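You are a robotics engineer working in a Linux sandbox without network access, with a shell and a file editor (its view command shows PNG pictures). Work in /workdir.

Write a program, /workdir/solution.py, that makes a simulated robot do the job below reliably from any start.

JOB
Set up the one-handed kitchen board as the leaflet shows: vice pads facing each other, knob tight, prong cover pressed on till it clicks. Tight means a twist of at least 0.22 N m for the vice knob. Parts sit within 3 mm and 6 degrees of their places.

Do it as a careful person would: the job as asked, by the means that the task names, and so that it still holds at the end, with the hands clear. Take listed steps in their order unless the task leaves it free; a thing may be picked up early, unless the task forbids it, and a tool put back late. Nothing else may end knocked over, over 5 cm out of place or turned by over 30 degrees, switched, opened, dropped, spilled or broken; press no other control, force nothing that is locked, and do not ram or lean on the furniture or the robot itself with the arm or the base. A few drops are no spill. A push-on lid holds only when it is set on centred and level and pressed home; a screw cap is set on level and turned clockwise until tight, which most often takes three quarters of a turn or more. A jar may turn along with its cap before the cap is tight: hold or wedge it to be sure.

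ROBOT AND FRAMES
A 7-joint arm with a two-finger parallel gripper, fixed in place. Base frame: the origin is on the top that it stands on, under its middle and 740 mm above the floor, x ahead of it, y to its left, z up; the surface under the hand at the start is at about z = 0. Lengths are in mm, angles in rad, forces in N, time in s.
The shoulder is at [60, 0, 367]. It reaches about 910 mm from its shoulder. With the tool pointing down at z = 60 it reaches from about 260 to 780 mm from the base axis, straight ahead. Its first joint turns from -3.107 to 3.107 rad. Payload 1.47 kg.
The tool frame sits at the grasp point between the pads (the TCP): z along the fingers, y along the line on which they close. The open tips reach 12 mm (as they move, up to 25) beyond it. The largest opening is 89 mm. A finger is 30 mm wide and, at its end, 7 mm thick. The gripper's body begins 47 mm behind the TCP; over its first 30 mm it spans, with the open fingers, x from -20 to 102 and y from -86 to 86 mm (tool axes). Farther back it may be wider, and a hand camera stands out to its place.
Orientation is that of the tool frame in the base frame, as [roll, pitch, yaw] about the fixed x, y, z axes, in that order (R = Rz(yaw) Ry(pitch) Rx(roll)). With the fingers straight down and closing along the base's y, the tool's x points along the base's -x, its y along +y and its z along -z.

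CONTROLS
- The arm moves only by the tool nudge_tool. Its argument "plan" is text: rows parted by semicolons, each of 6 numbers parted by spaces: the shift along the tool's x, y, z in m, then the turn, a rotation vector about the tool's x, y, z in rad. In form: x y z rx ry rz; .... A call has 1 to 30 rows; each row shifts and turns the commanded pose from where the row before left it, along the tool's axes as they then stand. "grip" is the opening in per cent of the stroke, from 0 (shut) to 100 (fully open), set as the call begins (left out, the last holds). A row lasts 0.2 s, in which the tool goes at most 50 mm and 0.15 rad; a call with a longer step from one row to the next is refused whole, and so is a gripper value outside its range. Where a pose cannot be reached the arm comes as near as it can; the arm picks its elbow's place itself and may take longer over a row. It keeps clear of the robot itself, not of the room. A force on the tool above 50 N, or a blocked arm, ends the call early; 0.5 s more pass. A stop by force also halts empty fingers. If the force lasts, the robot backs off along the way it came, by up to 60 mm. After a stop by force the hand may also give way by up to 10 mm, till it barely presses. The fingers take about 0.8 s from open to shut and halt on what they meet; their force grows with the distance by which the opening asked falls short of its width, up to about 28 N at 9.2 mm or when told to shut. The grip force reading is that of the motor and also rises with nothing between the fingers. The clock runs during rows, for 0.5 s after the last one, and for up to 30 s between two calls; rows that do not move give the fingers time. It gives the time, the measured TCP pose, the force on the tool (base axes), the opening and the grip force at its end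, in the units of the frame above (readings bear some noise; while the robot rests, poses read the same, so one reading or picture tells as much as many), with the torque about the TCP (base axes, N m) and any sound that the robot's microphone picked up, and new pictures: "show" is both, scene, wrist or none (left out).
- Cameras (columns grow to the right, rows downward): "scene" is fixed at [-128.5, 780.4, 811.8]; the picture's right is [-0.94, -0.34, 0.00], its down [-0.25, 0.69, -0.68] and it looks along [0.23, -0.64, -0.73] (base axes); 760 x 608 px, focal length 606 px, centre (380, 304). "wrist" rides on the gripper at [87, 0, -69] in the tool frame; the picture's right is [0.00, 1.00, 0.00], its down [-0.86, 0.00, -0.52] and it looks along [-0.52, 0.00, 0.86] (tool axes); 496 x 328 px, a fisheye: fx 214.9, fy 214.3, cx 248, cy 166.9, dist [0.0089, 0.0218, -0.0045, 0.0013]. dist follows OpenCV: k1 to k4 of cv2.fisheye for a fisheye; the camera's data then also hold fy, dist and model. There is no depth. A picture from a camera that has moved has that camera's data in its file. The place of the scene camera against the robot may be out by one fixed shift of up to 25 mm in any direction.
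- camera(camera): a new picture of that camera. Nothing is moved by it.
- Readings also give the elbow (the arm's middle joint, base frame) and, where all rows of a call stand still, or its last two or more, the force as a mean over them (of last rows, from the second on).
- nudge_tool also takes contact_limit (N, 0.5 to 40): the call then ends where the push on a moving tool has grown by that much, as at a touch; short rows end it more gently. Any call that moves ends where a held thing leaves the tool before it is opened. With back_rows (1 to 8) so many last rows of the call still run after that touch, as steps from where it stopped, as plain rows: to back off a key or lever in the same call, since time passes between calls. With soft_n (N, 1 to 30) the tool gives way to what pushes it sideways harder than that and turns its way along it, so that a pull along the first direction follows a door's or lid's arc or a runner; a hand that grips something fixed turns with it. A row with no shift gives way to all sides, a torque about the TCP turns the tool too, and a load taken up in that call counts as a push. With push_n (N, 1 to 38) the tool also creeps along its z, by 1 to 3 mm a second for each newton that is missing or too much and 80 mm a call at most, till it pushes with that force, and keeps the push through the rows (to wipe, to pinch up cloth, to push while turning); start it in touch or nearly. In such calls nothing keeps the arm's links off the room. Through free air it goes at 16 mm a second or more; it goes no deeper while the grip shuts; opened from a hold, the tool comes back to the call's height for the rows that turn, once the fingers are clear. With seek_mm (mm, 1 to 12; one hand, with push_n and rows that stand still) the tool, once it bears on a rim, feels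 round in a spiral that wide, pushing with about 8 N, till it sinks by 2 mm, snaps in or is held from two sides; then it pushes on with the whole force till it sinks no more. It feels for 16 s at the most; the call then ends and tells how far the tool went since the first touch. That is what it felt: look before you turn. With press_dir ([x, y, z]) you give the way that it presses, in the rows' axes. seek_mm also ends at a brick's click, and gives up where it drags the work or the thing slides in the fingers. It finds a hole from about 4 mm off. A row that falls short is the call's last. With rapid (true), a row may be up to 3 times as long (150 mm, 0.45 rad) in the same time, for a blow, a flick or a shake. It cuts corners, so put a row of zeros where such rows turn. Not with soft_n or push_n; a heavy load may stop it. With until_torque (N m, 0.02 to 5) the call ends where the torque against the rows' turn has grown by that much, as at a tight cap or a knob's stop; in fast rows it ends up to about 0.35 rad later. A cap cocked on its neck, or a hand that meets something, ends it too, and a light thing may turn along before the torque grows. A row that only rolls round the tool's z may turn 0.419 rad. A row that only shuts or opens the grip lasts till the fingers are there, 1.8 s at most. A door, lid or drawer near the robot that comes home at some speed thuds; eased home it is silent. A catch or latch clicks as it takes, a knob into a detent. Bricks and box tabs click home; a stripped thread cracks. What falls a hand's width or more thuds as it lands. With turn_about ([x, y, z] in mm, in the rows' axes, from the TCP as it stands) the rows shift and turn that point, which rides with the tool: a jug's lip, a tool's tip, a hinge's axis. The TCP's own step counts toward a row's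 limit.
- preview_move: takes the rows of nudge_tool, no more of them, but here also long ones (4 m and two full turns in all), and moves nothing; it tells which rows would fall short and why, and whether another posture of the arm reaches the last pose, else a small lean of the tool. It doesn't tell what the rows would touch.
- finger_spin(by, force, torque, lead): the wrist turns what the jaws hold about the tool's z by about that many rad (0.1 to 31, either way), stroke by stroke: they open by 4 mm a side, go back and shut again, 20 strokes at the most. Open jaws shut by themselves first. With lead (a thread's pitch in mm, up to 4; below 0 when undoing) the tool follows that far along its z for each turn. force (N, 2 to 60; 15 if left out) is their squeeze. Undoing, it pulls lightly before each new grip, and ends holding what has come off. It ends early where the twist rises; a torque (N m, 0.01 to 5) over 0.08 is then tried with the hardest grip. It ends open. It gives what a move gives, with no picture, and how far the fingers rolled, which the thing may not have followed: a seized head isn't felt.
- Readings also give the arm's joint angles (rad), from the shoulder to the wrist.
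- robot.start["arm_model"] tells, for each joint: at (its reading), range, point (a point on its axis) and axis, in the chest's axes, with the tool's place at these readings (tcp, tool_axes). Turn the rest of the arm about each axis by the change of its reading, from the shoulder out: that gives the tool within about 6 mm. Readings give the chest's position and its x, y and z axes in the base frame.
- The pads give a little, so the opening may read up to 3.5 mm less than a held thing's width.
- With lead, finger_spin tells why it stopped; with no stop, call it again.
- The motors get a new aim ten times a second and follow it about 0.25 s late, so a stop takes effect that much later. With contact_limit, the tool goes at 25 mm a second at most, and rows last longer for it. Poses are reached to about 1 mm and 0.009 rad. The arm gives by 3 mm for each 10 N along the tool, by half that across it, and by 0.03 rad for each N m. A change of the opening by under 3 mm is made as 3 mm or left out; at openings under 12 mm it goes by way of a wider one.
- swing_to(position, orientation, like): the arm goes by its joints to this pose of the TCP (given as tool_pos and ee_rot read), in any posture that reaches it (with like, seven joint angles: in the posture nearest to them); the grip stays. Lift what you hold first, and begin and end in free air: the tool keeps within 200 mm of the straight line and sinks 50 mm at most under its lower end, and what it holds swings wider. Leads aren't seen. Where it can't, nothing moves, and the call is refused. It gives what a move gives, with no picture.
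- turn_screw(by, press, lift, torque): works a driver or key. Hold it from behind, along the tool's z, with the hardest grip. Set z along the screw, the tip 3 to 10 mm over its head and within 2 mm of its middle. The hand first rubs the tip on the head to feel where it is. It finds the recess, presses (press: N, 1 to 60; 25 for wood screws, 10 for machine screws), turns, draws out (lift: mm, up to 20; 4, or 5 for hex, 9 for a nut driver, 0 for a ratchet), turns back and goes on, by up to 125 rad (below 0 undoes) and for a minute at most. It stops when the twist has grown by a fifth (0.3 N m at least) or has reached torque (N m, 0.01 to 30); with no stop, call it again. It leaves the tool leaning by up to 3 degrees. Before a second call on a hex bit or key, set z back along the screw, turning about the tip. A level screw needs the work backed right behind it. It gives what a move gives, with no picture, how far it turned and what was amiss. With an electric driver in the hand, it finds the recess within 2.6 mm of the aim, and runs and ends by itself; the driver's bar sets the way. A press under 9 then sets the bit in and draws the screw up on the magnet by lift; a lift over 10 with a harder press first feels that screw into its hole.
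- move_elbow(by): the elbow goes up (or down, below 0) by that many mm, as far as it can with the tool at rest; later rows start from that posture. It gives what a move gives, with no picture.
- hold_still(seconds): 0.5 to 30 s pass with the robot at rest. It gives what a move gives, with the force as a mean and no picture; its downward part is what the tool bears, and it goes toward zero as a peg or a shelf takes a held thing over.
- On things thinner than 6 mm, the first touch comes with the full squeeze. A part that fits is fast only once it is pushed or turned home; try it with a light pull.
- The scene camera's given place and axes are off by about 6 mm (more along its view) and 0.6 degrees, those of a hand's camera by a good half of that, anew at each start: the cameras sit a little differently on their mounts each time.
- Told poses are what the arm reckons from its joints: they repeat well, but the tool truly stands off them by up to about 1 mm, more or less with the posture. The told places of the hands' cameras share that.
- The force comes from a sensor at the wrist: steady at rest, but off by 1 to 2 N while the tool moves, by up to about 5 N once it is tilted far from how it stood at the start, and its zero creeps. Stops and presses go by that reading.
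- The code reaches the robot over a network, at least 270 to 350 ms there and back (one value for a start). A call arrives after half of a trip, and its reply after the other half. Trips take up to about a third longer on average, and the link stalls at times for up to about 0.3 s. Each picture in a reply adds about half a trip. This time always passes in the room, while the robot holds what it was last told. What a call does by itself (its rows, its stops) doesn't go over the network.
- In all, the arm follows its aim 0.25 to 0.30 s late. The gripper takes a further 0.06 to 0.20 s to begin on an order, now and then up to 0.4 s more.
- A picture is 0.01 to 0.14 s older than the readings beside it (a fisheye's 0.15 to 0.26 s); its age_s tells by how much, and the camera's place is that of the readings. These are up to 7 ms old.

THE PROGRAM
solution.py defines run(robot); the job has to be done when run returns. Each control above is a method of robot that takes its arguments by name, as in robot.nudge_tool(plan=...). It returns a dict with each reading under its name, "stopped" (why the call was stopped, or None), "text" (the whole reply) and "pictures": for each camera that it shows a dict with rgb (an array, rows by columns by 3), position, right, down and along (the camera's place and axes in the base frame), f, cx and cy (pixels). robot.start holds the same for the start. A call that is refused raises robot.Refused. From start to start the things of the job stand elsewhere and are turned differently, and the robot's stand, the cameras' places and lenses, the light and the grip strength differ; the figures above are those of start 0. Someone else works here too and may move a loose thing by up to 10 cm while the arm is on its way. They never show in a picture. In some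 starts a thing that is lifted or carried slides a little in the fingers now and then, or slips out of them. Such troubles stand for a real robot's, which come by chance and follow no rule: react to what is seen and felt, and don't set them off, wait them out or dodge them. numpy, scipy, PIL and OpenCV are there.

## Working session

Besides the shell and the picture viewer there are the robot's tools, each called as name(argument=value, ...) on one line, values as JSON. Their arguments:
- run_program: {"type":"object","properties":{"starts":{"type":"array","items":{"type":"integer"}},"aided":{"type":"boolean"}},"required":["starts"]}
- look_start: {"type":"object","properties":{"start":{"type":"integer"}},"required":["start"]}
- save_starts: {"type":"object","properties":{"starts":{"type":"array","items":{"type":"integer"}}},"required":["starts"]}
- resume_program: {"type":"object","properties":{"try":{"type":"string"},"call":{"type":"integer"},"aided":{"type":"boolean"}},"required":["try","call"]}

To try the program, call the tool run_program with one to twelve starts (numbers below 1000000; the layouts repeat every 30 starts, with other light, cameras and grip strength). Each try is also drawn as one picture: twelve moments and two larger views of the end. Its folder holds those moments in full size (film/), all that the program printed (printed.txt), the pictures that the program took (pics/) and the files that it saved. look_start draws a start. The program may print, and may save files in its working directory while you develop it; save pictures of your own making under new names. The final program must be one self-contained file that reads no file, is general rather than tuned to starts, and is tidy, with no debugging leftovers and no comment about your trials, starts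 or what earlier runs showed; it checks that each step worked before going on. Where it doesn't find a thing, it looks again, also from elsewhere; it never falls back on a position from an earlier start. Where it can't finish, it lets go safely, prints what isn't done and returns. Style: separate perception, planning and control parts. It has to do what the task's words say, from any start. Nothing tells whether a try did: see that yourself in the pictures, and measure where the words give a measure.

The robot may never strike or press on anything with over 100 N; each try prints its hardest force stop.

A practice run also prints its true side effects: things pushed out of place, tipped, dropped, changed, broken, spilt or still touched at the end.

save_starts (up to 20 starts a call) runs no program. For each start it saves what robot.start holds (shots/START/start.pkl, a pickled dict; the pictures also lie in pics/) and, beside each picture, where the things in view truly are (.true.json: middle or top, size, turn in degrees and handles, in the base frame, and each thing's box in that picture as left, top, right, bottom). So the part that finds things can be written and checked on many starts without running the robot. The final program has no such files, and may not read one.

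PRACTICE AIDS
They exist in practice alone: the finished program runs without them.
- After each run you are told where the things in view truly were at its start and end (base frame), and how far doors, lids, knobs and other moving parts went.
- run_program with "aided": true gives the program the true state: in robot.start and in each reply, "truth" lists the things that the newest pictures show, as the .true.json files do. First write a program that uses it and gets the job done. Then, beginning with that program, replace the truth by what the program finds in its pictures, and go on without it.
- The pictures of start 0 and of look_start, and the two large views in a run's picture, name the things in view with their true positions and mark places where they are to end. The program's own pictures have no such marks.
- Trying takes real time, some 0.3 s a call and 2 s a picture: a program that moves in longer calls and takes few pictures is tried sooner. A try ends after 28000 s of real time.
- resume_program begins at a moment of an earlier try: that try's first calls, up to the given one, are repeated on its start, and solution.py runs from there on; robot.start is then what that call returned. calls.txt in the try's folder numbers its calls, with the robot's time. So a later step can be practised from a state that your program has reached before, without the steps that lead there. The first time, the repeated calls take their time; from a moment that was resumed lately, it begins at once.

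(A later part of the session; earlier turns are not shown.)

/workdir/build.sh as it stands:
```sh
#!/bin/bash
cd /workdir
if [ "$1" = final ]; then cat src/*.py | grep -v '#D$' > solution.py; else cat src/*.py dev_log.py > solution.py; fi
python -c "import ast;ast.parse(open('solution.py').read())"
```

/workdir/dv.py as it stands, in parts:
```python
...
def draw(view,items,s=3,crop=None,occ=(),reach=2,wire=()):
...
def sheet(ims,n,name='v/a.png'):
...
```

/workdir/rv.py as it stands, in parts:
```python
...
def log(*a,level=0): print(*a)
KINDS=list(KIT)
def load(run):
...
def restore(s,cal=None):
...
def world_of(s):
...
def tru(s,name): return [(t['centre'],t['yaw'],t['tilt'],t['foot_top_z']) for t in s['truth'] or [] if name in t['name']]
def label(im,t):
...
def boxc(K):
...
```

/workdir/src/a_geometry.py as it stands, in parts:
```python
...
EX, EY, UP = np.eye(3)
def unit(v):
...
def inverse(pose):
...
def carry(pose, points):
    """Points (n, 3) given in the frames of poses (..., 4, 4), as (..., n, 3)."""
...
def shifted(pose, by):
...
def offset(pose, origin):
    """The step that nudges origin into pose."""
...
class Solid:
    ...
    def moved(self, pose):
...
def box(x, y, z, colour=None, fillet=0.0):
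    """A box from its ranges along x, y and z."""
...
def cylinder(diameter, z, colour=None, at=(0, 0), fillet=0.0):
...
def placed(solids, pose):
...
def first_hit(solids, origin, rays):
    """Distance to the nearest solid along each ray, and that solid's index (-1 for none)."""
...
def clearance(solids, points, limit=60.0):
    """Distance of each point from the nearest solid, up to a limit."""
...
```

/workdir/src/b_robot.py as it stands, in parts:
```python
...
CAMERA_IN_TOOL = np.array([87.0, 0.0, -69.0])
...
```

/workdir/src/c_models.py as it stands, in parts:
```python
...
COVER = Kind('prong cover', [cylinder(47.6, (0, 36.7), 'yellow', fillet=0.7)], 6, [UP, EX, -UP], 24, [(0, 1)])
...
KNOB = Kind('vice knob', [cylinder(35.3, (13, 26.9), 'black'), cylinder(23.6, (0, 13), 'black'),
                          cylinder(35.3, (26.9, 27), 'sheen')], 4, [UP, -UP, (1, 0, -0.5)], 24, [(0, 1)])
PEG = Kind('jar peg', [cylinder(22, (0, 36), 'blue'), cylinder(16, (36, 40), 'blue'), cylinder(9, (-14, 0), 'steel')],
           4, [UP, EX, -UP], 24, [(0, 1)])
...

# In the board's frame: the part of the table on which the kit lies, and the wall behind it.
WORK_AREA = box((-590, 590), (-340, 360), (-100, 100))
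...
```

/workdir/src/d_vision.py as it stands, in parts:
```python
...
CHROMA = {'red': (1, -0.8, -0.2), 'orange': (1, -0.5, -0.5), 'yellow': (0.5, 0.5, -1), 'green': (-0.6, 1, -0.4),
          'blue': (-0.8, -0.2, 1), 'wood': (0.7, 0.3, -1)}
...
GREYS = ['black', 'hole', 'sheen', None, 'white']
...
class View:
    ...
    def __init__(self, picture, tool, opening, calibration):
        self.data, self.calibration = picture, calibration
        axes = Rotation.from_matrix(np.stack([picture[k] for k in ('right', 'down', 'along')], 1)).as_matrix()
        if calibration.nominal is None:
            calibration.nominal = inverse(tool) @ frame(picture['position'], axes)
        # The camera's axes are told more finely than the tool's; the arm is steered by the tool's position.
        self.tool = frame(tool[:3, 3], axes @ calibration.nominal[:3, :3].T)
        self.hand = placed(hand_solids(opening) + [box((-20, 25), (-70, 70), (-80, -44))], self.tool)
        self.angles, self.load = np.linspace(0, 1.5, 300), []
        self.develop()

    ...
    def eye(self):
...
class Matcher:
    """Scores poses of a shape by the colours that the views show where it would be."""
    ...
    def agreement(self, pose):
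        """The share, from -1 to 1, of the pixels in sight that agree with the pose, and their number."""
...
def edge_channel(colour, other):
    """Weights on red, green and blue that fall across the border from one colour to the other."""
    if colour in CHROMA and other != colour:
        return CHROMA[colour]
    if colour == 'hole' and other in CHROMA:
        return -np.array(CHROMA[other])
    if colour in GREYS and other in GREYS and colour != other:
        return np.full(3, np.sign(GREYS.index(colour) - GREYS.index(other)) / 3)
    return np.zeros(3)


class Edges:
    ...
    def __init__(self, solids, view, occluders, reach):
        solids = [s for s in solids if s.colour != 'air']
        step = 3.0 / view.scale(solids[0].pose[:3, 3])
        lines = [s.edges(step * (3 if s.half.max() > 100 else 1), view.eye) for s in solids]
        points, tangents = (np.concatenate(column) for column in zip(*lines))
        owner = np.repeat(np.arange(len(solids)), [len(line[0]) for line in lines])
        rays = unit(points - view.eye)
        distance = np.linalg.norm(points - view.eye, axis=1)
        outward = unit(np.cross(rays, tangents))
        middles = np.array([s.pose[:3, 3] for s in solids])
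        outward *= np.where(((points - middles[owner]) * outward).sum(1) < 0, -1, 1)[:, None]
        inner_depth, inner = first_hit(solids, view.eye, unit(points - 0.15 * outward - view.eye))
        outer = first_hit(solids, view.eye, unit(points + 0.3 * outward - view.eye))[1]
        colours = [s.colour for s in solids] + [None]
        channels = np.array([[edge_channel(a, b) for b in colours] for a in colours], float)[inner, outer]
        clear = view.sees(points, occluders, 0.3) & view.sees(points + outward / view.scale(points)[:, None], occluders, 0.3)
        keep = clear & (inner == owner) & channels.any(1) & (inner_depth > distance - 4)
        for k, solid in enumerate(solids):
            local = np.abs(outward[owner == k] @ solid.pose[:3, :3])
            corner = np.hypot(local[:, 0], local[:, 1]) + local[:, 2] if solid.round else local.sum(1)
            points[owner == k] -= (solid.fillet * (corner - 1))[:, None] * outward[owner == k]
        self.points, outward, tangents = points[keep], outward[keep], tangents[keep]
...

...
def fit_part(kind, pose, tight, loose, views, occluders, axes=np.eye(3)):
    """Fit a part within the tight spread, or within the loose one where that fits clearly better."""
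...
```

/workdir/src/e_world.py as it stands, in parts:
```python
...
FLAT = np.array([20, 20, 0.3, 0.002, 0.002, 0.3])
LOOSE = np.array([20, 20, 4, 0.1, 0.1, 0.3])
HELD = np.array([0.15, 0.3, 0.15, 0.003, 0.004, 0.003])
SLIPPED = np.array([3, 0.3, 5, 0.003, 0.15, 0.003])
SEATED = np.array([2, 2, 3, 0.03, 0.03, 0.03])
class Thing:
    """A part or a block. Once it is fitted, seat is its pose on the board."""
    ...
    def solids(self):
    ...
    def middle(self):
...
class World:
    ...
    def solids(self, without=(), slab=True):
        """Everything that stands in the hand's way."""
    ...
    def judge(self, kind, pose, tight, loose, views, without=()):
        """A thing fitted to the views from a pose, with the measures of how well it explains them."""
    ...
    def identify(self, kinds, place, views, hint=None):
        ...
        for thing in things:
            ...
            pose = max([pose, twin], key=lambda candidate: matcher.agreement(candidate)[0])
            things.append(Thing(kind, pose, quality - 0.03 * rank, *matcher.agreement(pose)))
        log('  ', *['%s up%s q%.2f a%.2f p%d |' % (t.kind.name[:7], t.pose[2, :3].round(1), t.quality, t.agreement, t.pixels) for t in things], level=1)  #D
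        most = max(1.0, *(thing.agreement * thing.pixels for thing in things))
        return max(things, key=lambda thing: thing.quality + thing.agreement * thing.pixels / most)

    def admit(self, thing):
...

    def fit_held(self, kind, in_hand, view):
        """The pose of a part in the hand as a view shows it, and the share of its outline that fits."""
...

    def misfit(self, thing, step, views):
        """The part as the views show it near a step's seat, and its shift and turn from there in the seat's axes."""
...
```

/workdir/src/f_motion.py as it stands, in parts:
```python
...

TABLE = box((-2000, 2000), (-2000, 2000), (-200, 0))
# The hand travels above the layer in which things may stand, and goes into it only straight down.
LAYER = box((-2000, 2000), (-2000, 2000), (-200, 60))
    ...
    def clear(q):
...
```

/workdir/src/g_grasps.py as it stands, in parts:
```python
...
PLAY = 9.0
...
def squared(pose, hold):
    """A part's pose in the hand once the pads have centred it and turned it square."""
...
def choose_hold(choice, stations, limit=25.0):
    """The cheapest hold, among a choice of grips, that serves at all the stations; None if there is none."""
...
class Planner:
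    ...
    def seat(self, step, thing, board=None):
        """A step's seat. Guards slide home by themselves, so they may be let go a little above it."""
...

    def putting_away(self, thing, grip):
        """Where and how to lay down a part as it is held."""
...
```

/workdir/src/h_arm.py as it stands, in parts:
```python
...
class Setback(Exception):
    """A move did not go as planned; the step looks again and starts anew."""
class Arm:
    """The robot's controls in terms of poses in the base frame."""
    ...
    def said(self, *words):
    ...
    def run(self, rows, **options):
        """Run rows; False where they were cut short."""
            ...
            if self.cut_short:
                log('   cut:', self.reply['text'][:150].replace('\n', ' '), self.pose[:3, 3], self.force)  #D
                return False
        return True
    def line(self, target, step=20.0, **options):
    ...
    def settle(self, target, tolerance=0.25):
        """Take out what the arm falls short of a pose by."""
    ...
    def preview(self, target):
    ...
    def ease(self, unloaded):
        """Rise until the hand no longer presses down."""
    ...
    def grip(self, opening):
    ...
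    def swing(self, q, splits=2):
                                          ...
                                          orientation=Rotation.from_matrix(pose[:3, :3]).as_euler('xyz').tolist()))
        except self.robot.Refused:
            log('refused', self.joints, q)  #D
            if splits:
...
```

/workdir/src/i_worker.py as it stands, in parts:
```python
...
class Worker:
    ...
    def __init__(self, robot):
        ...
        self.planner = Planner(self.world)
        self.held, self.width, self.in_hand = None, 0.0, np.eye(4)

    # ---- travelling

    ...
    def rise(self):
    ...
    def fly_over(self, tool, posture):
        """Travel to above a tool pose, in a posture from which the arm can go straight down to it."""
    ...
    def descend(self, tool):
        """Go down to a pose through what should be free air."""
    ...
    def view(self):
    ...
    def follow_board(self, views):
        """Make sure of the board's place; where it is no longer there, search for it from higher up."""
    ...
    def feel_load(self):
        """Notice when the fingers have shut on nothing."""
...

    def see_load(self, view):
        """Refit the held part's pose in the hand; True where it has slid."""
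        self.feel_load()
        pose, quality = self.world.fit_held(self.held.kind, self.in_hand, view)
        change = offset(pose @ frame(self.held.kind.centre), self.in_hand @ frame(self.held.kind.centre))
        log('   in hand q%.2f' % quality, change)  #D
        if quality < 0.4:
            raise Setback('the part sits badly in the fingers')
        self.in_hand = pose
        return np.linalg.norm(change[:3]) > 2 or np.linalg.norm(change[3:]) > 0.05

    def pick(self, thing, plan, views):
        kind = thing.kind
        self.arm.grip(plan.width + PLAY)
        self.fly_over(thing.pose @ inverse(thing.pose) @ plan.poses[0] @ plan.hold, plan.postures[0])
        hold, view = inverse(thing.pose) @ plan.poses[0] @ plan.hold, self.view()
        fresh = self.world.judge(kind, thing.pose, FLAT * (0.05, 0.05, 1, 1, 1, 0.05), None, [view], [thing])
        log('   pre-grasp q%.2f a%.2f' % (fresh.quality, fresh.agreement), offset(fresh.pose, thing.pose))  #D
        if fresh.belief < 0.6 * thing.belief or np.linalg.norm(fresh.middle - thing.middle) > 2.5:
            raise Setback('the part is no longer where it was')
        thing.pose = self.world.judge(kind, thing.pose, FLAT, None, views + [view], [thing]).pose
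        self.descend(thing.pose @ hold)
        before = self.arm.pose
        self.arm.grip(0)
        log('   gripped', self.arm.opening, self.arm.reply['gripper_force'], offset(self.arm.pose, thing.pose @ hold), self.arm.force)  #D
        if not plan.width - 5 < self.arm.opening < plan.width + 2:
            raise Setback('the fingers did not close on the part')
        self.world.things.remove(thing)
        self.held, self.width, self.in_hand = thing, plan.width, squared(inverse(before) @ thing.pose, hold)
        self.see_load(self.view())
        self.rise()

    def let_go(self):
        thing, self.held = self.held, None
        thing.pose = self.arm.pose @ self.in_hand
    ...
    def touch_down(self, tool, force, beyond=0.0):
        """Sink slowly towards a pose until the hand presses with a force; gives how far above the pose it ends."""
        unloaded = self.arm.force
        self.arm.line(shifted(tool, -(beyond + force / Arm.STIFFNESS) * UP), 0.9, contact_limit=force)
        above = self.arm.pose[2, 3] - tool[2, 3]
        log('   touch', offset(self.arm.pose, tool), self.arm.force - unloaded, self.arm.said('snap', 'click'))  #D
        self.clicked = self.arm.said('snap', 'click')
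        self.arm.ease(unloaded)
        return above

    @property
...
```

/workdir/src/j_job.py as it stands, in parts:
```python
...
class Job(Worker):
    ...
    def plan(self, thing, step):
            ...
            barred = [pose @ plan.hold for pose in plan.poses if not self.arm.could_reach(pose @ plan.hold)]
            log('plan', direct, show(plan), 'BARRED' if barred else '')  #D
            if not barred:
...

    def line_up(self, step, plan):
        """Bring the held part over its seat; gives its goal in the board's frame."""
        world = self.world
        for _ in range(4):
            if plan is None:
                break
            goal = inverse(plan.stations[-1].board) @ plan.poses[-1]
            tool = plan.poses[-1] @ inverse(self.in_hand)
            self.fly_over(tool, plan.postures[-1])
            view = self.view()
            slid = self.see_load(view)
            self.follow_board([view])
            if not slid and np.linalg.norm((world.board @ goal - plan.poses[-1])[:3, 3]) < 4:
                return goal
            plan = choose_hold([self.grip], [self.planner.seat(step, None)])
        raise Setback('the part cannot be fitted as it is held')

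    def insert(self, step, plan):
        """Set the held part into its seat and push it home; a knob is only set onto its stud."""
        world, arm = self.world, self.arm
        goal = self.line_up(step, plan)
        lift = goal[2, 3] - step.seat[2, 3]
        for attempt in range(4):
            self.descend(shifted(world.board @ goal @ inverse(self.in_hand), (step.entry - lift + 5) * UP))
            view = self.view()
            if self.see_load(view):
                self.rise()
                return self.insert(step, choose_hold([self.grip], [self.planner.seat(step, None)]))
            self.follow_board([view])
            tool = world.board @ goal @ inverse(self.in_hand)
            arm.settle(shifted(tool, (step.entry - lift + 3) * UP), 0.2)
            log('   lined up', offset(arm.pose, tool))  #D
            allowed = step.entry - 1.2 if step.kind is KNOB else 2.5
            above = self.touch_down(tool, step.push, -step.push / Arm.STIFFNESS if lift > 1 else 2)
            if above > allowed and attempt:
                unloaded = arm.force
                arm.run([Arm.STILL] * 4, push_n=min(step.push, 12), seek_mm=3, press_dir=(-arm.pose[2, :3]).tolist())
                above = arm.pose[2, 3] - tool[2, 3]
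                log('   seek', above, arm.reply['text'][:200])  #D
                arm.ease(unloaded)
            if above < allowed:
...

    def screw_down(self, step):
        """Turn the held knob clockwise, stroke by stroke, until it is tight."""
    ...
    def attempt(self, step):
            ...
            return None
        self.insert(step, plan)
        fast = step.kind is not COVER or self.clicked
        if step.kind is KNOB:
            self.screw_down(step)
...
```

View /workdir/v/a.png

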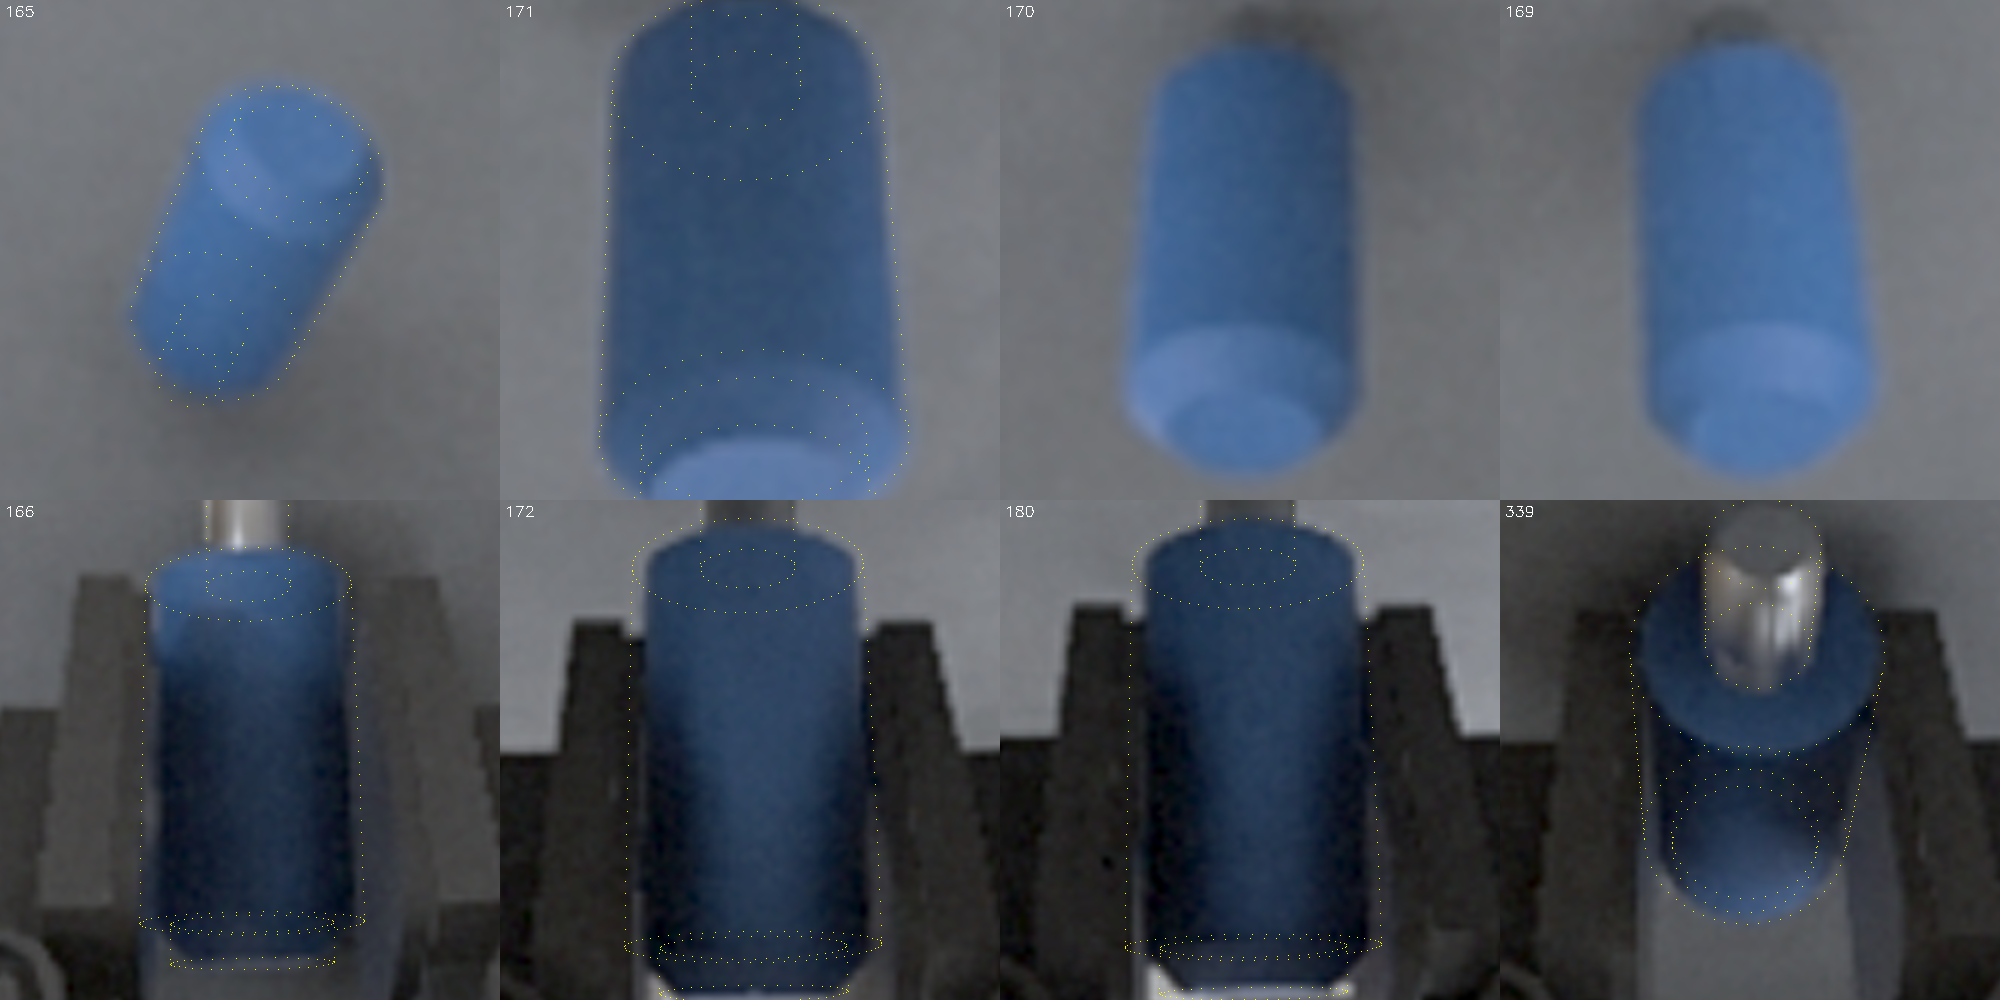

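```bash
cd /workdir; python - <<'E'
import re
def sub(f,a,b,n=1):
    s=open(f).read(); assert a in s,(f,a); open(f,'w').write(s.replace(a,b,n))
sub('src/c_models.py',"cylinder(22, (0, 36), 'blue'), cylinder(16, (36, 40), 'blue')","cylinder(22, (0, 35.5), 'blue'), cylinder(14.6, (35.5, 40), 'blue')")
sub('src/d_vision.py',"if colour == 'hole' and other in CHROMA:","if colour in GREYS and other in CHROMA:")
sub('src/d_vision.py',"""        outer = first_hit(solids, view.eye, unit(points + 0.3 * outward - view.eye))[1]
        colours = [s.colour for s in solids] + [None]
        channels = np.array([[edge_channel(a, b) for b in colours] for a in colours], float)[inner, outer]
""","""        scenery = solids + [s for s in occluders if s.colour == solids[0].colour]
        outer = first_hit(scenery, view.eye, unit(points + 0.3 * outward - view.eye))[1]
        colours = [s.colour for s in scenery] + [None]
        channels = np.array([[edge_channel(a.colour, b) for b in colours] for a in solids], float)[inner, outer]
""")
s=open('src/e_world.py').read()
a=s.index("    def fit_held"); b=s.index("    def misfit")
s=s[:a]+'''    def fit_held(self, kind, in_hand, view, down):
        """A held part's pose in the hand, and how well the view agrees with it.

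        The pose stays as it was unless the view clearly shows a slide. A slide runs between the pads, mostly
        downwards; down is the direction that this had in the hand when the part was last seen.
        """
        start, closing, occluders = view.tool @ in_hand, view.tool[:3, 1], self.occluders()
        downs = np.array([view.tool[:3, :3] @ down, -UP])
        downs = unit(downs - np.outer(downs @ closing, closing))
        along = unit(downs.sum(0))
        axes = np.stack([np.cross(closing, along), closing, along], 1)
        sigma = SLID + (0.7 * np.linalg.norm(downs[0] - downs[1]), 0, 0, 0, 0, 0)
        pose, least = start, fit_part(kind, start, HELD, None, [view], occluders, axes)[1] + 0.15
        log('      still q%.2f' % (least - 0.15), level=1)  #D
        for slide in (0, 5, 10) if least < 1 else ():
            other, quality = fit_part(kind, shifted(start, slide * along), sigma, None, [view], occluders, axes)
            log('      slid q%.2f' % quality, offset(other, start) @ np.kron(np.eye(2), axes), level=1)  #D
            if quality > least:
                pose, least = other, quality
        return inverse(view.tool) @ pose, Matcher(kind, [view], kind.middle(pose), [], 80).agreement(pose)[0]

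'''+s[b:]
s=s.replace("HELD = np.array([0.15, 0.3, 0.15, 0.003, 0.004, 0.003])\nSLIPPED = np.array([3, 0.3, 5, 0.003, 0.15, 0.003])","HELD = np.array([0.1, 0.3, 0.1, 0.003, 0.002, 0.003])\nSLID = np.array([0.3, 0.3, 2, 0.003, 0.018, 0.003])")
open('src/e_world.py','w').write(s)
E
cat > t8.py <<'E'
from rv import *
import sys
V=load(sys.argv[1]); verbose=len(sys.argv)>2
msgs=[]
import dv
dv.log=lambda *a,level=0: msgs.append(' '.join(str(x) for x in a).strip())
last=None
for k,s in enumerate(V):
    if s is None or not s['held']: last=None; continue
    K=KINDS[s['held'][0]]; v=restore(s); w=world_of(s)
    if last is None: ih=s['held'][1]; down=-v.tool[2,:3]
    msgs.clear()
    new,ag=w.fit_held(K,ih,v,down); down=-v.tool[2,:3]
    P=v.tool@new; c=carry(P,boxc(K)[None])[0]
    T=[t for t in tru(s,K.name) if np.linalg.norm(t[0]-c)<40]
    last=k; ch=np.abs(new-ih).max()>1e-6; ih=new
    if not T: continue
    t=T[0]; err=(c-t[0])@v.tool[:3,:3]; te=np.degrees(np.arccos(P[2,2]))-t[2]
    if verbose or ch or np.abs(err).max()>1.4 or abs(te)>2 or ag<0.5: print(k,K.name[:10],'CH' if ch else '  ','a%.2f'%ag,'err',err.round(1),'tilt err %.1f'%te,msgs[0],[m[5:10] for m in msgs[1:]])
E
OMP_NUM_THREADS=1 python t8.py 020
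```

```text
34 long bread    a0.00 err [-8.8  0.2 -8.9] tilt err 178.0 still q0.43 ['q0.57', 'q0.26', 'q0.15']
35 long bread CH a0.00 err [-10.2   0.7  -8. ] tilt err -0.5 still q0.43 ['q0.73', 'q0.46', 'q0.15']
36 long bread    a0.34 err [-10.7   0.3  -8.4] tilt err 0.5 still q0.70 ['q0.70', 'q0.41', 'q0.23']
77 prong hold CH a0.66 err [-0.4  0.5  1.2] tilt err 0.1 still q0.18 ['q0.34', 'q0.33', 'q0.03']
84 prong hold CH a0.79 err [-0.5 -0.1 -0.2] tilt err 0.4 still q0.47 ['q0.66', 'q0.65', 'q0.18']
91 prong hold    a0.48 err [-0.  -0.3 -1.1] tilt err -0.9 still q0.40 ['q0.46', 'q0.44', 'q0.05']
92 prong hold    a0.37 err [ 0.4  0.3 -0.4] tilt err -1.7 still q0.23 ['q0.23', 'q0.23', 'q0.01']
93 prong hold CH a0.73 err [ 0.3  0.5 -0.3] tilt err -0.9 still q0.39 ['q0.64', 'q0.61', 'q0.18']
117 prong hold    a0.49 err [-0.2 -0.3  0.1] tilt err 0.4 still q0.20 ['q0.28', 'q0.28', 'q0.03']
118 prong hold CH a0.76 err [0.2 0.4 0.6] tilt err -0.9 still q0.50 ['q0.65', 'q0.66', 'q0.17']
148 sliding vi CH a0.53 err [-0.3 -0.3  1.3] tilt err -0.0 still q0.41 ['q0.83', 'q0.83', 'q0.83']
159 vice knob CH a0.67 err [0.3 0.6 0.6] tilt err 0.1 still q0.46 ['q0.63', 'q0.62', 'q0.09']
167 jar peg    a0.26 err [-0.2  0.5 -0.6] tilt err -0.0 still q0.61 ['q0.71', 'q0.74', 'q0.37']
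172 jar peg CH a0.45 err [ 0.3 -0.4 -0. ] tilt err 0.2 still q0.13 ['q0.52', 'q0.02', 'q0.02']
180 jar peg    a0.38 err [0.1 0.  0.2] tilt err -0.5 still q0.35 ['q0.39', 'q0.02', 'q0.02']
181 jar peg CH a0.45 err [ 0.3 -0.6  0. ] tilt err 0.1 still q0.06 ['q0.53', 'q0.55', 'q0.02']
182 jar peg    a0.49 err [-0.2 -0.3  0.2] tilt err -0.2 still q0.59 ['q0.56', 'q0.08', 'q0.07']
191 jar peg CH a0.32 err [-0.7 -0.3  1.3] tilt err 0.7 still q0.02 ['q0.47', 'q0.46', 'q0.47']
192 jar peg    a0.36 err [-1.  -0.2  1.1] tilt err 1.0 still q0.53 ['q0.53', 'q0.10', 'q0.09']
201 jar peg CH a0.46 err [-0.4 -0.5  2.6] tilt err -4.1 still q0.13 ['q0.27', 'q0.38', 'q0.28']
202 jar peg    a0.30 err [-0.7  0.2  2. ] tilt err 5.6 still q0.42 ['q0.42', 'q0.11', 'q0.12']
207 jar peg CH a0.43 err [-0.4 -0.2 -0.1] tilt err 0.7 still q0.07 ['q0.48', 'q0.03', 'q0.03']
220 jar peg    a0.31 err [-0.6  0.3  0.4] tilt err -0.4 still q0.43 ['q0.49', 'q0.52', 'q0.16']
225 jar peg    a0.43 err [ 0.9  0.1 -0.3] tilt err 0.3 still q0.30 ['q0.36', 'q0.01', 'q0.01']
226 jar peg    a0.49 err [ 1.1 -0.2  0.3] tilt err 0.3 still q0.43 ['q0.44', 'q0.02', 'q0.02']
234 jar peg CH a0.58 err [-4.   0.4  5.5] tilt err -0.2 still q0.36 ['q0.40', 'q0.42', 'q0.51']
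235 jar peg CH a0.43 err [-5.6  0.1 10.7] tilt err 3.2 still q0.24 ['q0.25', 'q0.40', 'q0.57']
236 jar peg CH a0.47 err [-5.   0.6 10.3] tilt err 3.8 still q0.41 ['q0.61', 'q0.61', 'q0.32']
237 jar peg    a0.48 err [-6.   0.3  9.8] tilt err 3.8 still q0.60 ['q0.60', 'q0.30', 'q0.29']
246 jar peg CH a0.34 err [-1.1 -0.   2.8] tilt err 1.7 still q0.19 ['q0.35', 'q0.42', 'q0.14']
247 jar peg CH a0.33 err [-1.  -0.2  1.7] tilt err 1.7 still q0.43 ['q0.65', 'q0.12', 'q0.11']
256 jar peg CH a0.29 err [-1.8  0.   3. ] tilt err 0.4 still q0.35 ['q0.42', 'q0.51', 'q0.15']
257 jar peg    a0.30 err [-1.6  0.   2.6] tilt err -0.1 still q0.46 ['q0.52', 'q0.12', 'q0.12']
267 jar peg    a0.37 err [ 0.1 -0.6  0.9] tilt err -0.7 still q0.39 ['q0.47', 'q0.00', 'q0.00']
272 jar peg CH a0.57 err [-4.6  0.5  7.8] tilt err -0.1 still q0.10 ['q0.40', 'q0.53', 'q0.54']
273 jar peg    a0.39 err [-4.6  0.3  5.8] tilt err 2.7 still q0.41 ['q0.44', 'q0.45', 'q0.33']
274 jar peg    a0.35 err [-4.3  0.1  6.3] tilt err 2.4 still q0.48 ['q0.44', 'q0.20', 'q0.18']
275 jar peg    a0.33 err [-4.9  0.4  6.3] tilt err 2.8 still q0.52 ['q0.54', 'q0.18', 'q0.18']
285 jar peg    a0.26 err [-0.3 -0.1  0.5] tilt err 0.1 still q0.48 ['q0.47', 'q0.07', 'q0.08']
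294 jar peg    a0.36 err [-0.6  0.5  0.4] tilt err -0.3 still q0.36 ['q0.49', 'q0.51', 'q0.15']
299 jar peg    a0.42 err [0.2 0.1 0.7] tilt err 0.2 still q0.43 ['q0.41', 'q0.00', 'q0.00']
300 jar peg    a0.45 err [0.3 0.2 0.1] tilt err 0.2 still q0.57 ['q0.68', 'q0.00', 'q0.00']
306 jar peg    a0.38 err [-0.  -0.2  0.5] tilt err 0.3 still q0.47 ['q0.50', 'q0.00', 'q0.00']
307 jar peg CH a0.65 err [ 0.1 -0.   0.8] tilt err -0.2 still q0.06 ['q0.05', 'q0.48', 'q0.48']
313 jar peg CH a0.62 err [-0.5 -0.4  0.9] tilt err -0.4 still q0.13 ['q0.63', 'q0.63', 'q0.63']
323 jar peg    a0.25 err [-0.5 -0.1  0.4] tilt err 0.1 still q0.57 ['q0.58', 'q0.59', 'q0.23']
324 jar peg    a0.41 err [-0.4  0.1  0.2] tilt err -0.8 still q0.46 ['q0.44', 'q0.17', 'q0.13']
329 jar peg    a0.39 err [ 0.4 -0.1  0.6] tilt err 0.3 still q0.36 ['q0.41', 'q0.01', 'q0.00']
339 jar peg    a0.40 err [ 0.8  0.2 -0.1] tilt err 0.2 still q0.47 ['q0.46', 'q0.15', 'q0.00']
340 jar peg    a0.41 err [-0.1  0.3 -0.4] tilt err -0.0 still q0.52 ['q0.47', 'q0.52', 'q0.01']
346 jar peg CH a0.27 err [-1.1 -0.3  2.8] tilt err -0.3 still q0.29 ['q0.40', 'q0.48', 'q0.22']
347 jar peg    a0.37 err [-1.3 -0.2  1.9] tilt err -0.3 still q0.61 ['q0.62', 'q0.10', 'q0.11']
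348 jar peg    a0.32 err [-1.  -0.1  1.7] tilt err -0.1 still q0.56 ['q0.59', 'q0.12', 'q0.11']
354 jar peg    a0.24 err [-0.1  0.2 -0.1] tilt err 0.0 still q0.35 ['q0.44', 'q0.20', 'q0.22']
355 jar peg    a0.29 err [0.1 0.5 0.2] tilt err 0.2 still q0.57 ['q0.57', 'q0.05', 'q0.08']
361 jar peg    a0.24 err [-0.1  0.   0. ] tilt err -0.1 still q0.39 ['q0.42', 'q0.43', 'q0.17']
370 jar peg CH a0.28 err [-2.1 -0.1  2.2] tilt err 0.1 still q0.42 ['q0.58', 'q0.61', 'q0.28']
371 jar peg    a0.28 err [-1.8 -0.   2.7] tilt err 0.2 still q0.58 ['q0.60', 'q0.18', 'q0.14']
376 jar peg    a0.21 err [ 0.1 -0.5  0.5] tilt err -0.8 still q0.45 ['q0.42', 'q0.00', 'q0.00']
377 jar peg    a0.43 err [-0.2  0.   1. ] tilt err -0.8 still q0.62 ['q0.68', 'q0.00', 'q0.00']
383 jar peg    a0.44 err [0.2 0.2 0.3] tilt err -0.7 still q0.52 ['q0.62', 'q0.03', 'q0.02']
```

```bash
cd /workdir; cat > q.py <<'E'
from rv import *
V=load('020')
ims=[]
for k0,k in ((234,234),(234,235),(245,245),(245,246),(272,272),(345,346),(90,90),(90,92)):
    v=restore(V[k]); s=V[k]; so=placed(KINDS[s['held'][0]].solids,v.tool@V[k0]['held'][1]); c=so[0].pose[:3,3]
    a=draw(v,[so],3,(c,190))
    rgb=v.rgb; w=np.array(CHROMA[so[0].colour])
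    m=(rgb@w)/(rgb.mean(2)+.06)
    v.rgb=np.repeat(np.clip(m,0,1)[...,None],3,2).astype(np.float32)
    b=draw(v,[],3,(c,190),wire=so)
    ims+=[label(a,k),b]
sheet(ims,4)
E
python q.py
```

```text
(no output)
```

View /workdir/v/a.png

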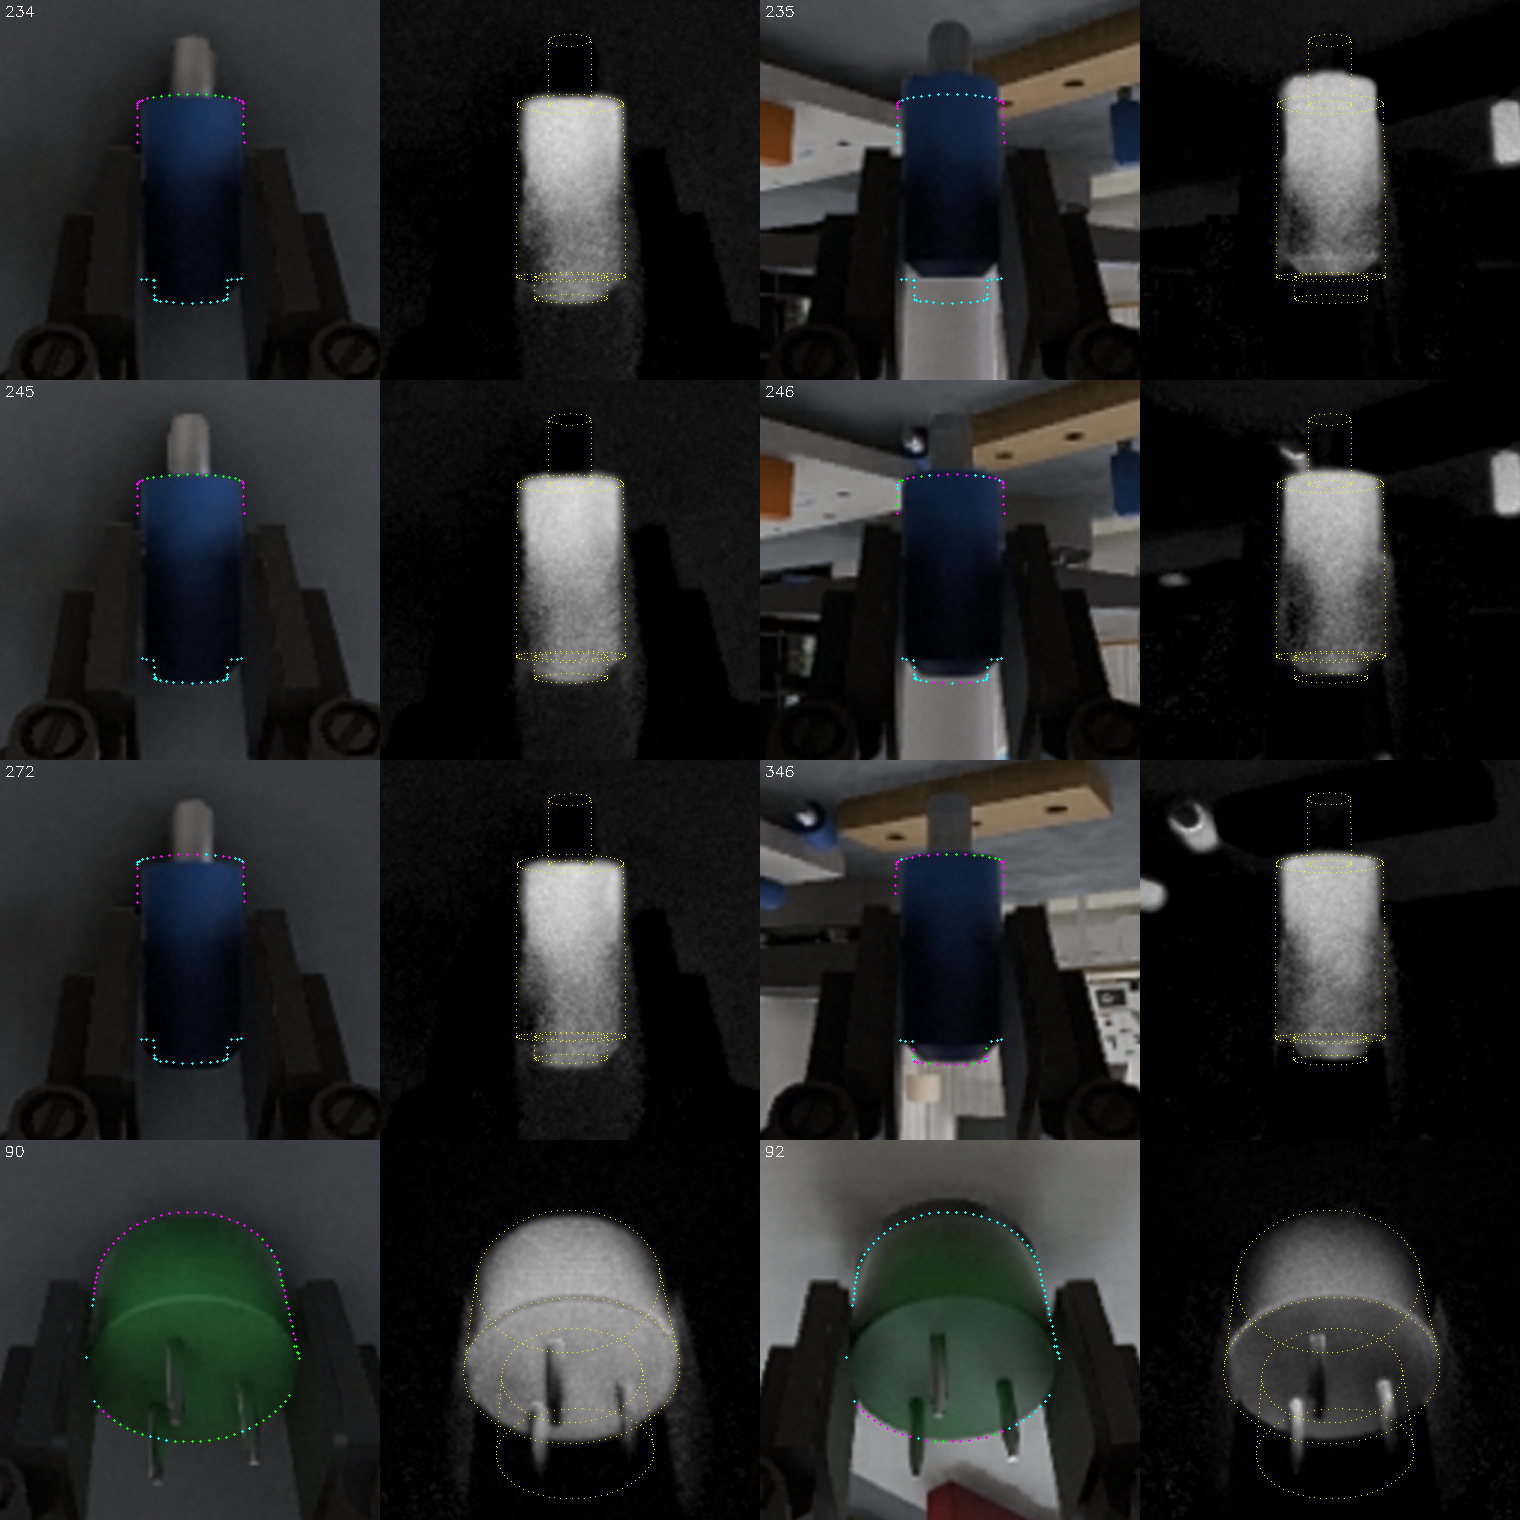

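```bash
cd /workdir; cat > ed.py <<'E'
def sub(f,a,b,n=1):
    f='/workdir/src/'+[x for x in __import__('os').listdir('/workdir/src') if x.startswith(f+'_')][0]
    s=open(f).read(); assert a in s,(f,a); open(f,'w').write(s.replace(a,b,n))
def between(f,a,b,new):
    f='/workdir/src/'+[x for x in __import__('os').listdir('/workdir/src') if x.startswith(f+'_')][0]
    s=open(f).read(); i=s.index(a); j=s.index(b,i) if b else len(s); open(f,'w').write(s[:i]+new+s[j:])
E
python - <<'E'
from ed import *
sub('f',"TABLE = box((-2000, 2000), (-2000, 2000), (-200, 0))\n","")
sub('c',"# In the board's frame: the part of the table","TABLE = box((-2000, 2000), (-2000, 2000), (-200, 0))\n# In the board's frame: the part of the table")
sub('d',"self.angles, self.load = np.linspace(0, 1.5, 300), []","self.opening, self.load = opening, []\n        self.angles = np.linspace(0, 1.5, 300)")
between('e',"    def fit_held","    def misfit",'''    def fit_held(self, kind, in_hand, view, down):
        """A held part's pose in the hand, and how well the view agrees with it.

        The pose stays as it was unless the view clearly shows a slide. A slide runs between the pads, mostly
        downwards; down is the direction that this had in the hand when the part was last seen.
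        """
        start, closing, occluders = view.tool @ in_hand, view.tool[:3, 1], self.occluders()
        if kind is PEG:
            # The grip squashes its rubber sides, so only its ends tell where it is.
            occluders += [box((-60, 60), side * (view.opening / 2 - np.array([2, -2])), (-30, 90)).moved(view.tool)
                          for side in (-1, 1)]
        downs = np.array([view.tool[:3, :3] @ down, -UP])
        downs = unit(downs - np.outer(downs @ closing, closing))
        along = unit(downs.sum(0))
        axes = np.stack([np.cross(closing, along), closing, along], 1)
        sigma = SLID + (0.3 * np.linalg.norm(downs[0] - downs[1]), 0, 0, 0, 0, 0)
        pose, least = start, fit_part(kind, start, HELD, None, [view], occluders, axes)[1] + 0.15
        log('      still q%.2f' % (least - 0.15), level=1)  #D
        for slide in (0, 5, 10) if least < 1 else ():
            other, quality = fit_part(kind, shifted(start, slide * along), sigma, None, [view], occluders, axes)
            log('      slid q%.2f' % quality, offset(other, start) @ np.kron(np.eye(2), axes), level=1)  #D
            if quality > least:
                pose, least = other, quality + 0.05
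        if np.linalg.norm(carry(pose, kind.cloud) - carry(start, kind.cloud), axis=1).max() < 1.7:
            pose = start
        return inverse(view.tool) @ pose, Matcher(kind, [view], kind.middle(pose), [], 80).agreement(pose)[0]

''')
sub('e',"""            things.append(Thing(kind, pose, quality - 0.03 * rank, *matcher.agreement(pose)))
""","""            things.append(Thing(kind, pose, quality - 0.03 * rank, *matcher.agreement(pose)))
        for thing in things:
            gap = clearance(occluders + [TABLE], carry(thing.pose, thing.kind.cloud), 12).min()
            thing.quality -= 0.04 * np.clip(abs(gap) - 2.5, 0, 8)
""")
E
sed -i 's/    if last is None: ih=s\[.held.\]\[1\]; down=-v.tool\[2,:3\]/    if last is None:\n        ih=s["held"][1]; down=-v.tool[2,:3]; last=k\n        if v.tool[2,3]<60: continue/' t8.py; OMP_NUM_THREADS=1 python t8.py 020 | awk '$0 ~ /CH/ || $0 !~ /jar peg/ || 1' | grep -v 'jar peg    a0.[2-5]. err \[ *-*0\.[0-9]* *-*0\.[0-9]* *-*0\.[0-9]* *\]'
```

```text
35 long bread    a0.00 err [-9.3  0.4 -8.9] tilt err -0.2 still q0.43 ['q0.72', 'q0.66', 'q0.19']
36 long bread    a0.35 err [-9.8 -0.  -9.3] tilt err 0.3 still q0.59 ['q0.68', 'q0.41', 'q0.23']
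91 prong hold    a0.48 err [-0.  -0.3 -1.1] tilt err -0.9 still q0.40 ['q0.45', 'q0.44', 'q0.05']
92 prong hold    a0.37 err [ 0.4  0.3 -0.4] tilt err -1.7 still q0.23 ['q0.23', 'q0.23', 'q0.01']
148 sliding vi CH a0.53 err [-0.2 -0.3  1.1] tilt err -0.0 still q0.41 ['q0.83', 'q0.83', 'q0.83']
174 jar peg    a0.61 err [0.5 0.3 1.6] tilt err 0.6 still q0.00 ['q0.70', 'q0.02', 'q0.00']
181 jar peg CH a0.46 err [ 0.4 -0.3 -0. ] tilt err 0.2 still q0.00 ['q0.67', 'q0.67', 'q0.00']
191 jar peg CH a0.32 err [-1.  -0.2  1.7] tilt err 0.7 still q0.00 ['q0.57', 'q0.49', 'q0.35']
192 jar peg    a0.36 err [-1.3 -0.1  1.5] tilt err 1.0 still q0.68 ['q0.67', 'q0.00', 'q0.00']
201 jar peg CH a0.44 err [ 0.4 -0.4  1.9] tilt err -3.8 still q0.08 ['q0.37', 'q0.42', 'q0.12']
202 jar peg    a0.29 err [0.1 0.3 1.2] tilt err 5.8 still q0.46 ['q0.46', 'q0.00', 'q0.00']
226 jar peg    a0.49 err [ 1.1 -0.2  0.3] tilt err 0.3 still q0.70 ['q0.69', 'q0.00', 'q0.00']
235 jar peg CH a0.39 err [-1.  -0.4  3.3] tilt err 3.7 still q0.01 ['q0.01', 'q0.53', 'q0.49']
236 jar peg CH a0.42 err [-0.4 -0.   2.7] tilt err 4.4 still q0.01 ['q0.38', 'q0.36', 'q0.00']
237 jar peg    a0.42 err [-1.5 -0.3  2.3] tilt err 4.4 still q0.41 ['q0.42', 'q0.00', 'q0.00']
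246 jar peg CH a0.33 err [-0.   0.1  1.5] tilt err 1.8 still q0.13 ['q0.42', 'q0.41', 'q0.00']
247 jar peg    a0.33 err [ 0.2 -0.1  1. ] tilt err 2.1 still q0.78 ['q0.82', 'q0.00', 'q0.00']
273 jar peg    a0.35 err [ 1.2 -0.  -0.1] tilt err 2.9 still q0.14 ['q0.46', 'q0.10', 'q0.00']
274 jar peg    a0.33 err [ 1.5 -0.3  0.3] tilt err 2.6 still q0.18 ['q0.62', 'q0.00', 'q0.00']
307 jar peg CH a0.65 err [0.1 0.  0.9] tilt err -0.1 still q0.00 ['q0.00', 'q0.51', 'q0.54']
313 jar peg CH a0.62 err [-0.4 -0.2  0.9] tilt err -0.3 still q0.00 ['q0.80', 'q0.80', 'q0.80']
377 jar peg    a0.43 err [-0.2  0.   1. ] tilt err -0.8 still q0.86 []
```

```bash
cd /workdir; python - <<'E'
from ed import *
between('i',"    def see_load","    def let_go",'''    def see_load(self, view):
        """Refit the held part's pose in the hand; True where it has slid."""
        self.feel_load()
        before = self.in_hand
        self.in_hand, agreement = self.world.fit_held(self.held.kind, before, view, self.down)
        self.down, slid = -view.tool[2, :3], not np.allclose(self.in_hand, before, atol=1e-3)
        log('   in hand a%.2f' % agreement, offset(self.in_hand, before) if slid else '')  #D
        if agreement < 0:
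            raise Setback('the part sits badly in the fingers')
        self.unsure |= slid
        return slid

    def pick(self, thing, plan, views):
        kind, thing.pose = thing.kind, plan.poses[0]
        self.arm.grip(plan.width + PLAY)
        self.fly_over(thing.pose @ plan.hold, plan.postures[0])
        view = self.view()
        fresh = self.world.judge(kind, thing.pose, FLAT * (0.05, 0.05, 1, 1, 1, 0.05), None, [view], [thing])
        log('   pre-grasp q%.2f a%.2f' % (fresh.quality, fresh.agreement), offset(fresh.pose, thing.pose))  #D
        if fresh.belief < 0.6 * thing.belief or np.linalg.norm(fresh.middle - thing.middle) > 2.5:
            raise Setback('the part is no longer where it was')
        thing.pose = self.world.judge(kind, thing.pose, FLAT, None, views + [view], [thing]).pose
        self.descend(thing.pose @ plan.hold)
        before = self.arm.pose
        self.arm.grip(0)
        log('   gripped', self.arm.opening, self.arm.reply['gripper_force'], offset(self.arm.pose, thing.pose @ plan.hold), self.arm.force)  #D
        if not plan.width - 5 < self.arm.opening < plan.width + 2:
            raise Setback('the fingers did not close on the part')
        self.world.things.remove(thing)
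        self.held, self.width, self.in_hand = thing, plan.width, squared(inverse(before) @ thing.pose, plan.hold)
        self.down, self.unsure = -before[2, :3], False
        self.rise()

''')
sub('i',"        self.held, self.width, self.in_hand = None, 0.0, np.eye(4)\n","        self.held, self.width, self.in_hand = None, 0.0, np.eye(4)\n        self.down, self.unsure = UP, False\n")
between('j',"    def line_up","    def screw_down",'''    def line_up(self, step, plan):
        """Bring the held part to just above its seat; gives the tool's pose at which it will be home."""
        world = self.world
        for _ in range(6):
            if plan is None:
                break
            goal = inverse(plan.stations[-1].board) @ plan.poses[-1]
            drop = step.entry - (goal[2, 3] - step.seat[2, 3])
            self.fly_over(plan.poses[-1] @ inverse(self.in_hand), plan.postures[-1])
            for close in (False, True):
                view = self.view()
                slid = self.see_load(view)
                self.follow_board([view])
                if slid or np.linalg.norm((world.board @ goal - plan.poses[-1])[:3, 3]) > 4:
                    break
                tool = world.board @ goal @ inverse(self.in_hand)
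                if close:
                    self.arm.settle(shifted(tool, (drop + 3) * UP), 0.2)
                    return tool, drop
                self.descend(shifted(tool, (drop + 5) * UP))
            plan = self.planner.fitting(step, self.grip)
        raise Setback('the part cannot be fitted as it is held')

    def insert(self, step, plan):
        """Set the held part into its seat and push it home; a knob is only set onto its stud."""
        arm = self.arm
        for attempt in range(4):
            tool, drop = self.line_up(step, plan)
            log('   lined up', offset(arm.pose, tool))  #D
            allowed = drop - 1.2 if step.kind is KNOB else min(0.4 * drop, 5)
            above, clicked = self.touch_down(tool, step.push, -step.push / Arm.STIFFNESS if drop < step.entry - 1 else 3)
            if above > allowed and attempt:
                unloaded = arm.force
                arm.run([Arm.STILL] * 4, push_n=min(step.push, 12), seek_mm=4, press_dir=(-arm.pose[2, :3]).tolist())
                above = arm.pose[2, 3] - tool[2, 3]
                log('   seek', above, arm.reply['text'][200:500].replace('\\n', ' '))  #D
                arm.ease(unloaded)
            if above < allowed:
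                return clicked
            if self.unsure and abs(above - drop) < 6:
                # A picture leaves open how far along the line of sight the part has slid; the touch tells.
                sight = unit(self.in_hand[:3, 3] - CAMERA_IN_TOOL)
                self.in_hand = shifted(self.in_hand, sight * (above - drop) / max(-tool[2, :3] @ sight, 0.5))
                self.unsure = False
            arm.line(shifted(arm.pose, (drop + 6 - above) * UP), 3)
            self.feel_load()
            plan = self.planner.fitting(step, self.grip)
        raise Setback('the part does not go in')

''')
sub('j',"""        self.insert(step, plan)
        fast = step.kind is not COVER or self.clicked
""","""        fast = self.insert(step, plan) or step.kind is not COVER
""")
sub('i','''gives how far above the pose it ends."""''','''

        Gives how far above the pose it ends, and whether something clicked.
        """''')
sub('i',"with a force; \n","with a force.\n")
sub('i',"""        above = self.arm.pose[2, 3] - tool[2, 3]
""","""        above, clicked = self.arm.pose[2, 3] - tool[2, 3], self.arm.said('snap', 'click')
""")
sub('i',"""        self.clicked = self.arm.said('snap', 'click')
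        self.arm.ease(unloaded)
        return above
""","""        self.arm.ease(unloaded)
        return above, clicked
""")
sub('g',"    def putting_away(",'''    def fitting(self, step, grip):
        """How to bring a part to its seat as it is held."""
        return choose_hold([grip], [self.seat(step, None)])

    def putting_away(''')
sub('h',"""        except self.robot.Refused:
            log('refused', self.joints, q)  #D""","""        except self.robot.Refused:
            log('refused', self.joints, q, __import__('sys').exc_info()[1])  #D""")
sub('h',"""                log('   cut:', self.reply['text'][:150].replace('\\n', ' '), self.pose[:3, 3], self.force)  #D""","""                log('   cut:', self.reply.get('stopped'), [l for l in self.reply['text'].split('\\n') if 'stop' in l or 'reach' in l], self.pose[:3, 3], self.force)  #D""")
sub('j',"'BARRED' if barred else '')","*['BARRED %s %s' % (b[:3, 3].round(), self.arm.preview(b)) for b in barred])")
E
./build.sh; sed -n 150,156p runs/020_start7/calls.txt | cut -c1-200; tail -n 20 runs/020_start7/printed.txt; ls runs/020_start7
```

```text
150 297.7 s nudge_tool
151 300.8 s nudge_tool
152 302.0 s nudge_tool
153 305.2 s nudge_tool
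154 306.9 s nudge_tool
155 308.4 s swing_to
156 309.8 s swing_to
Not done: long bread guard, prong holder, prong cover, jar peg, jar peg.
calls.txt
film
film.png
log0.txt
log1.txt
pics
printed.txt
solution.py
views.pkl
```

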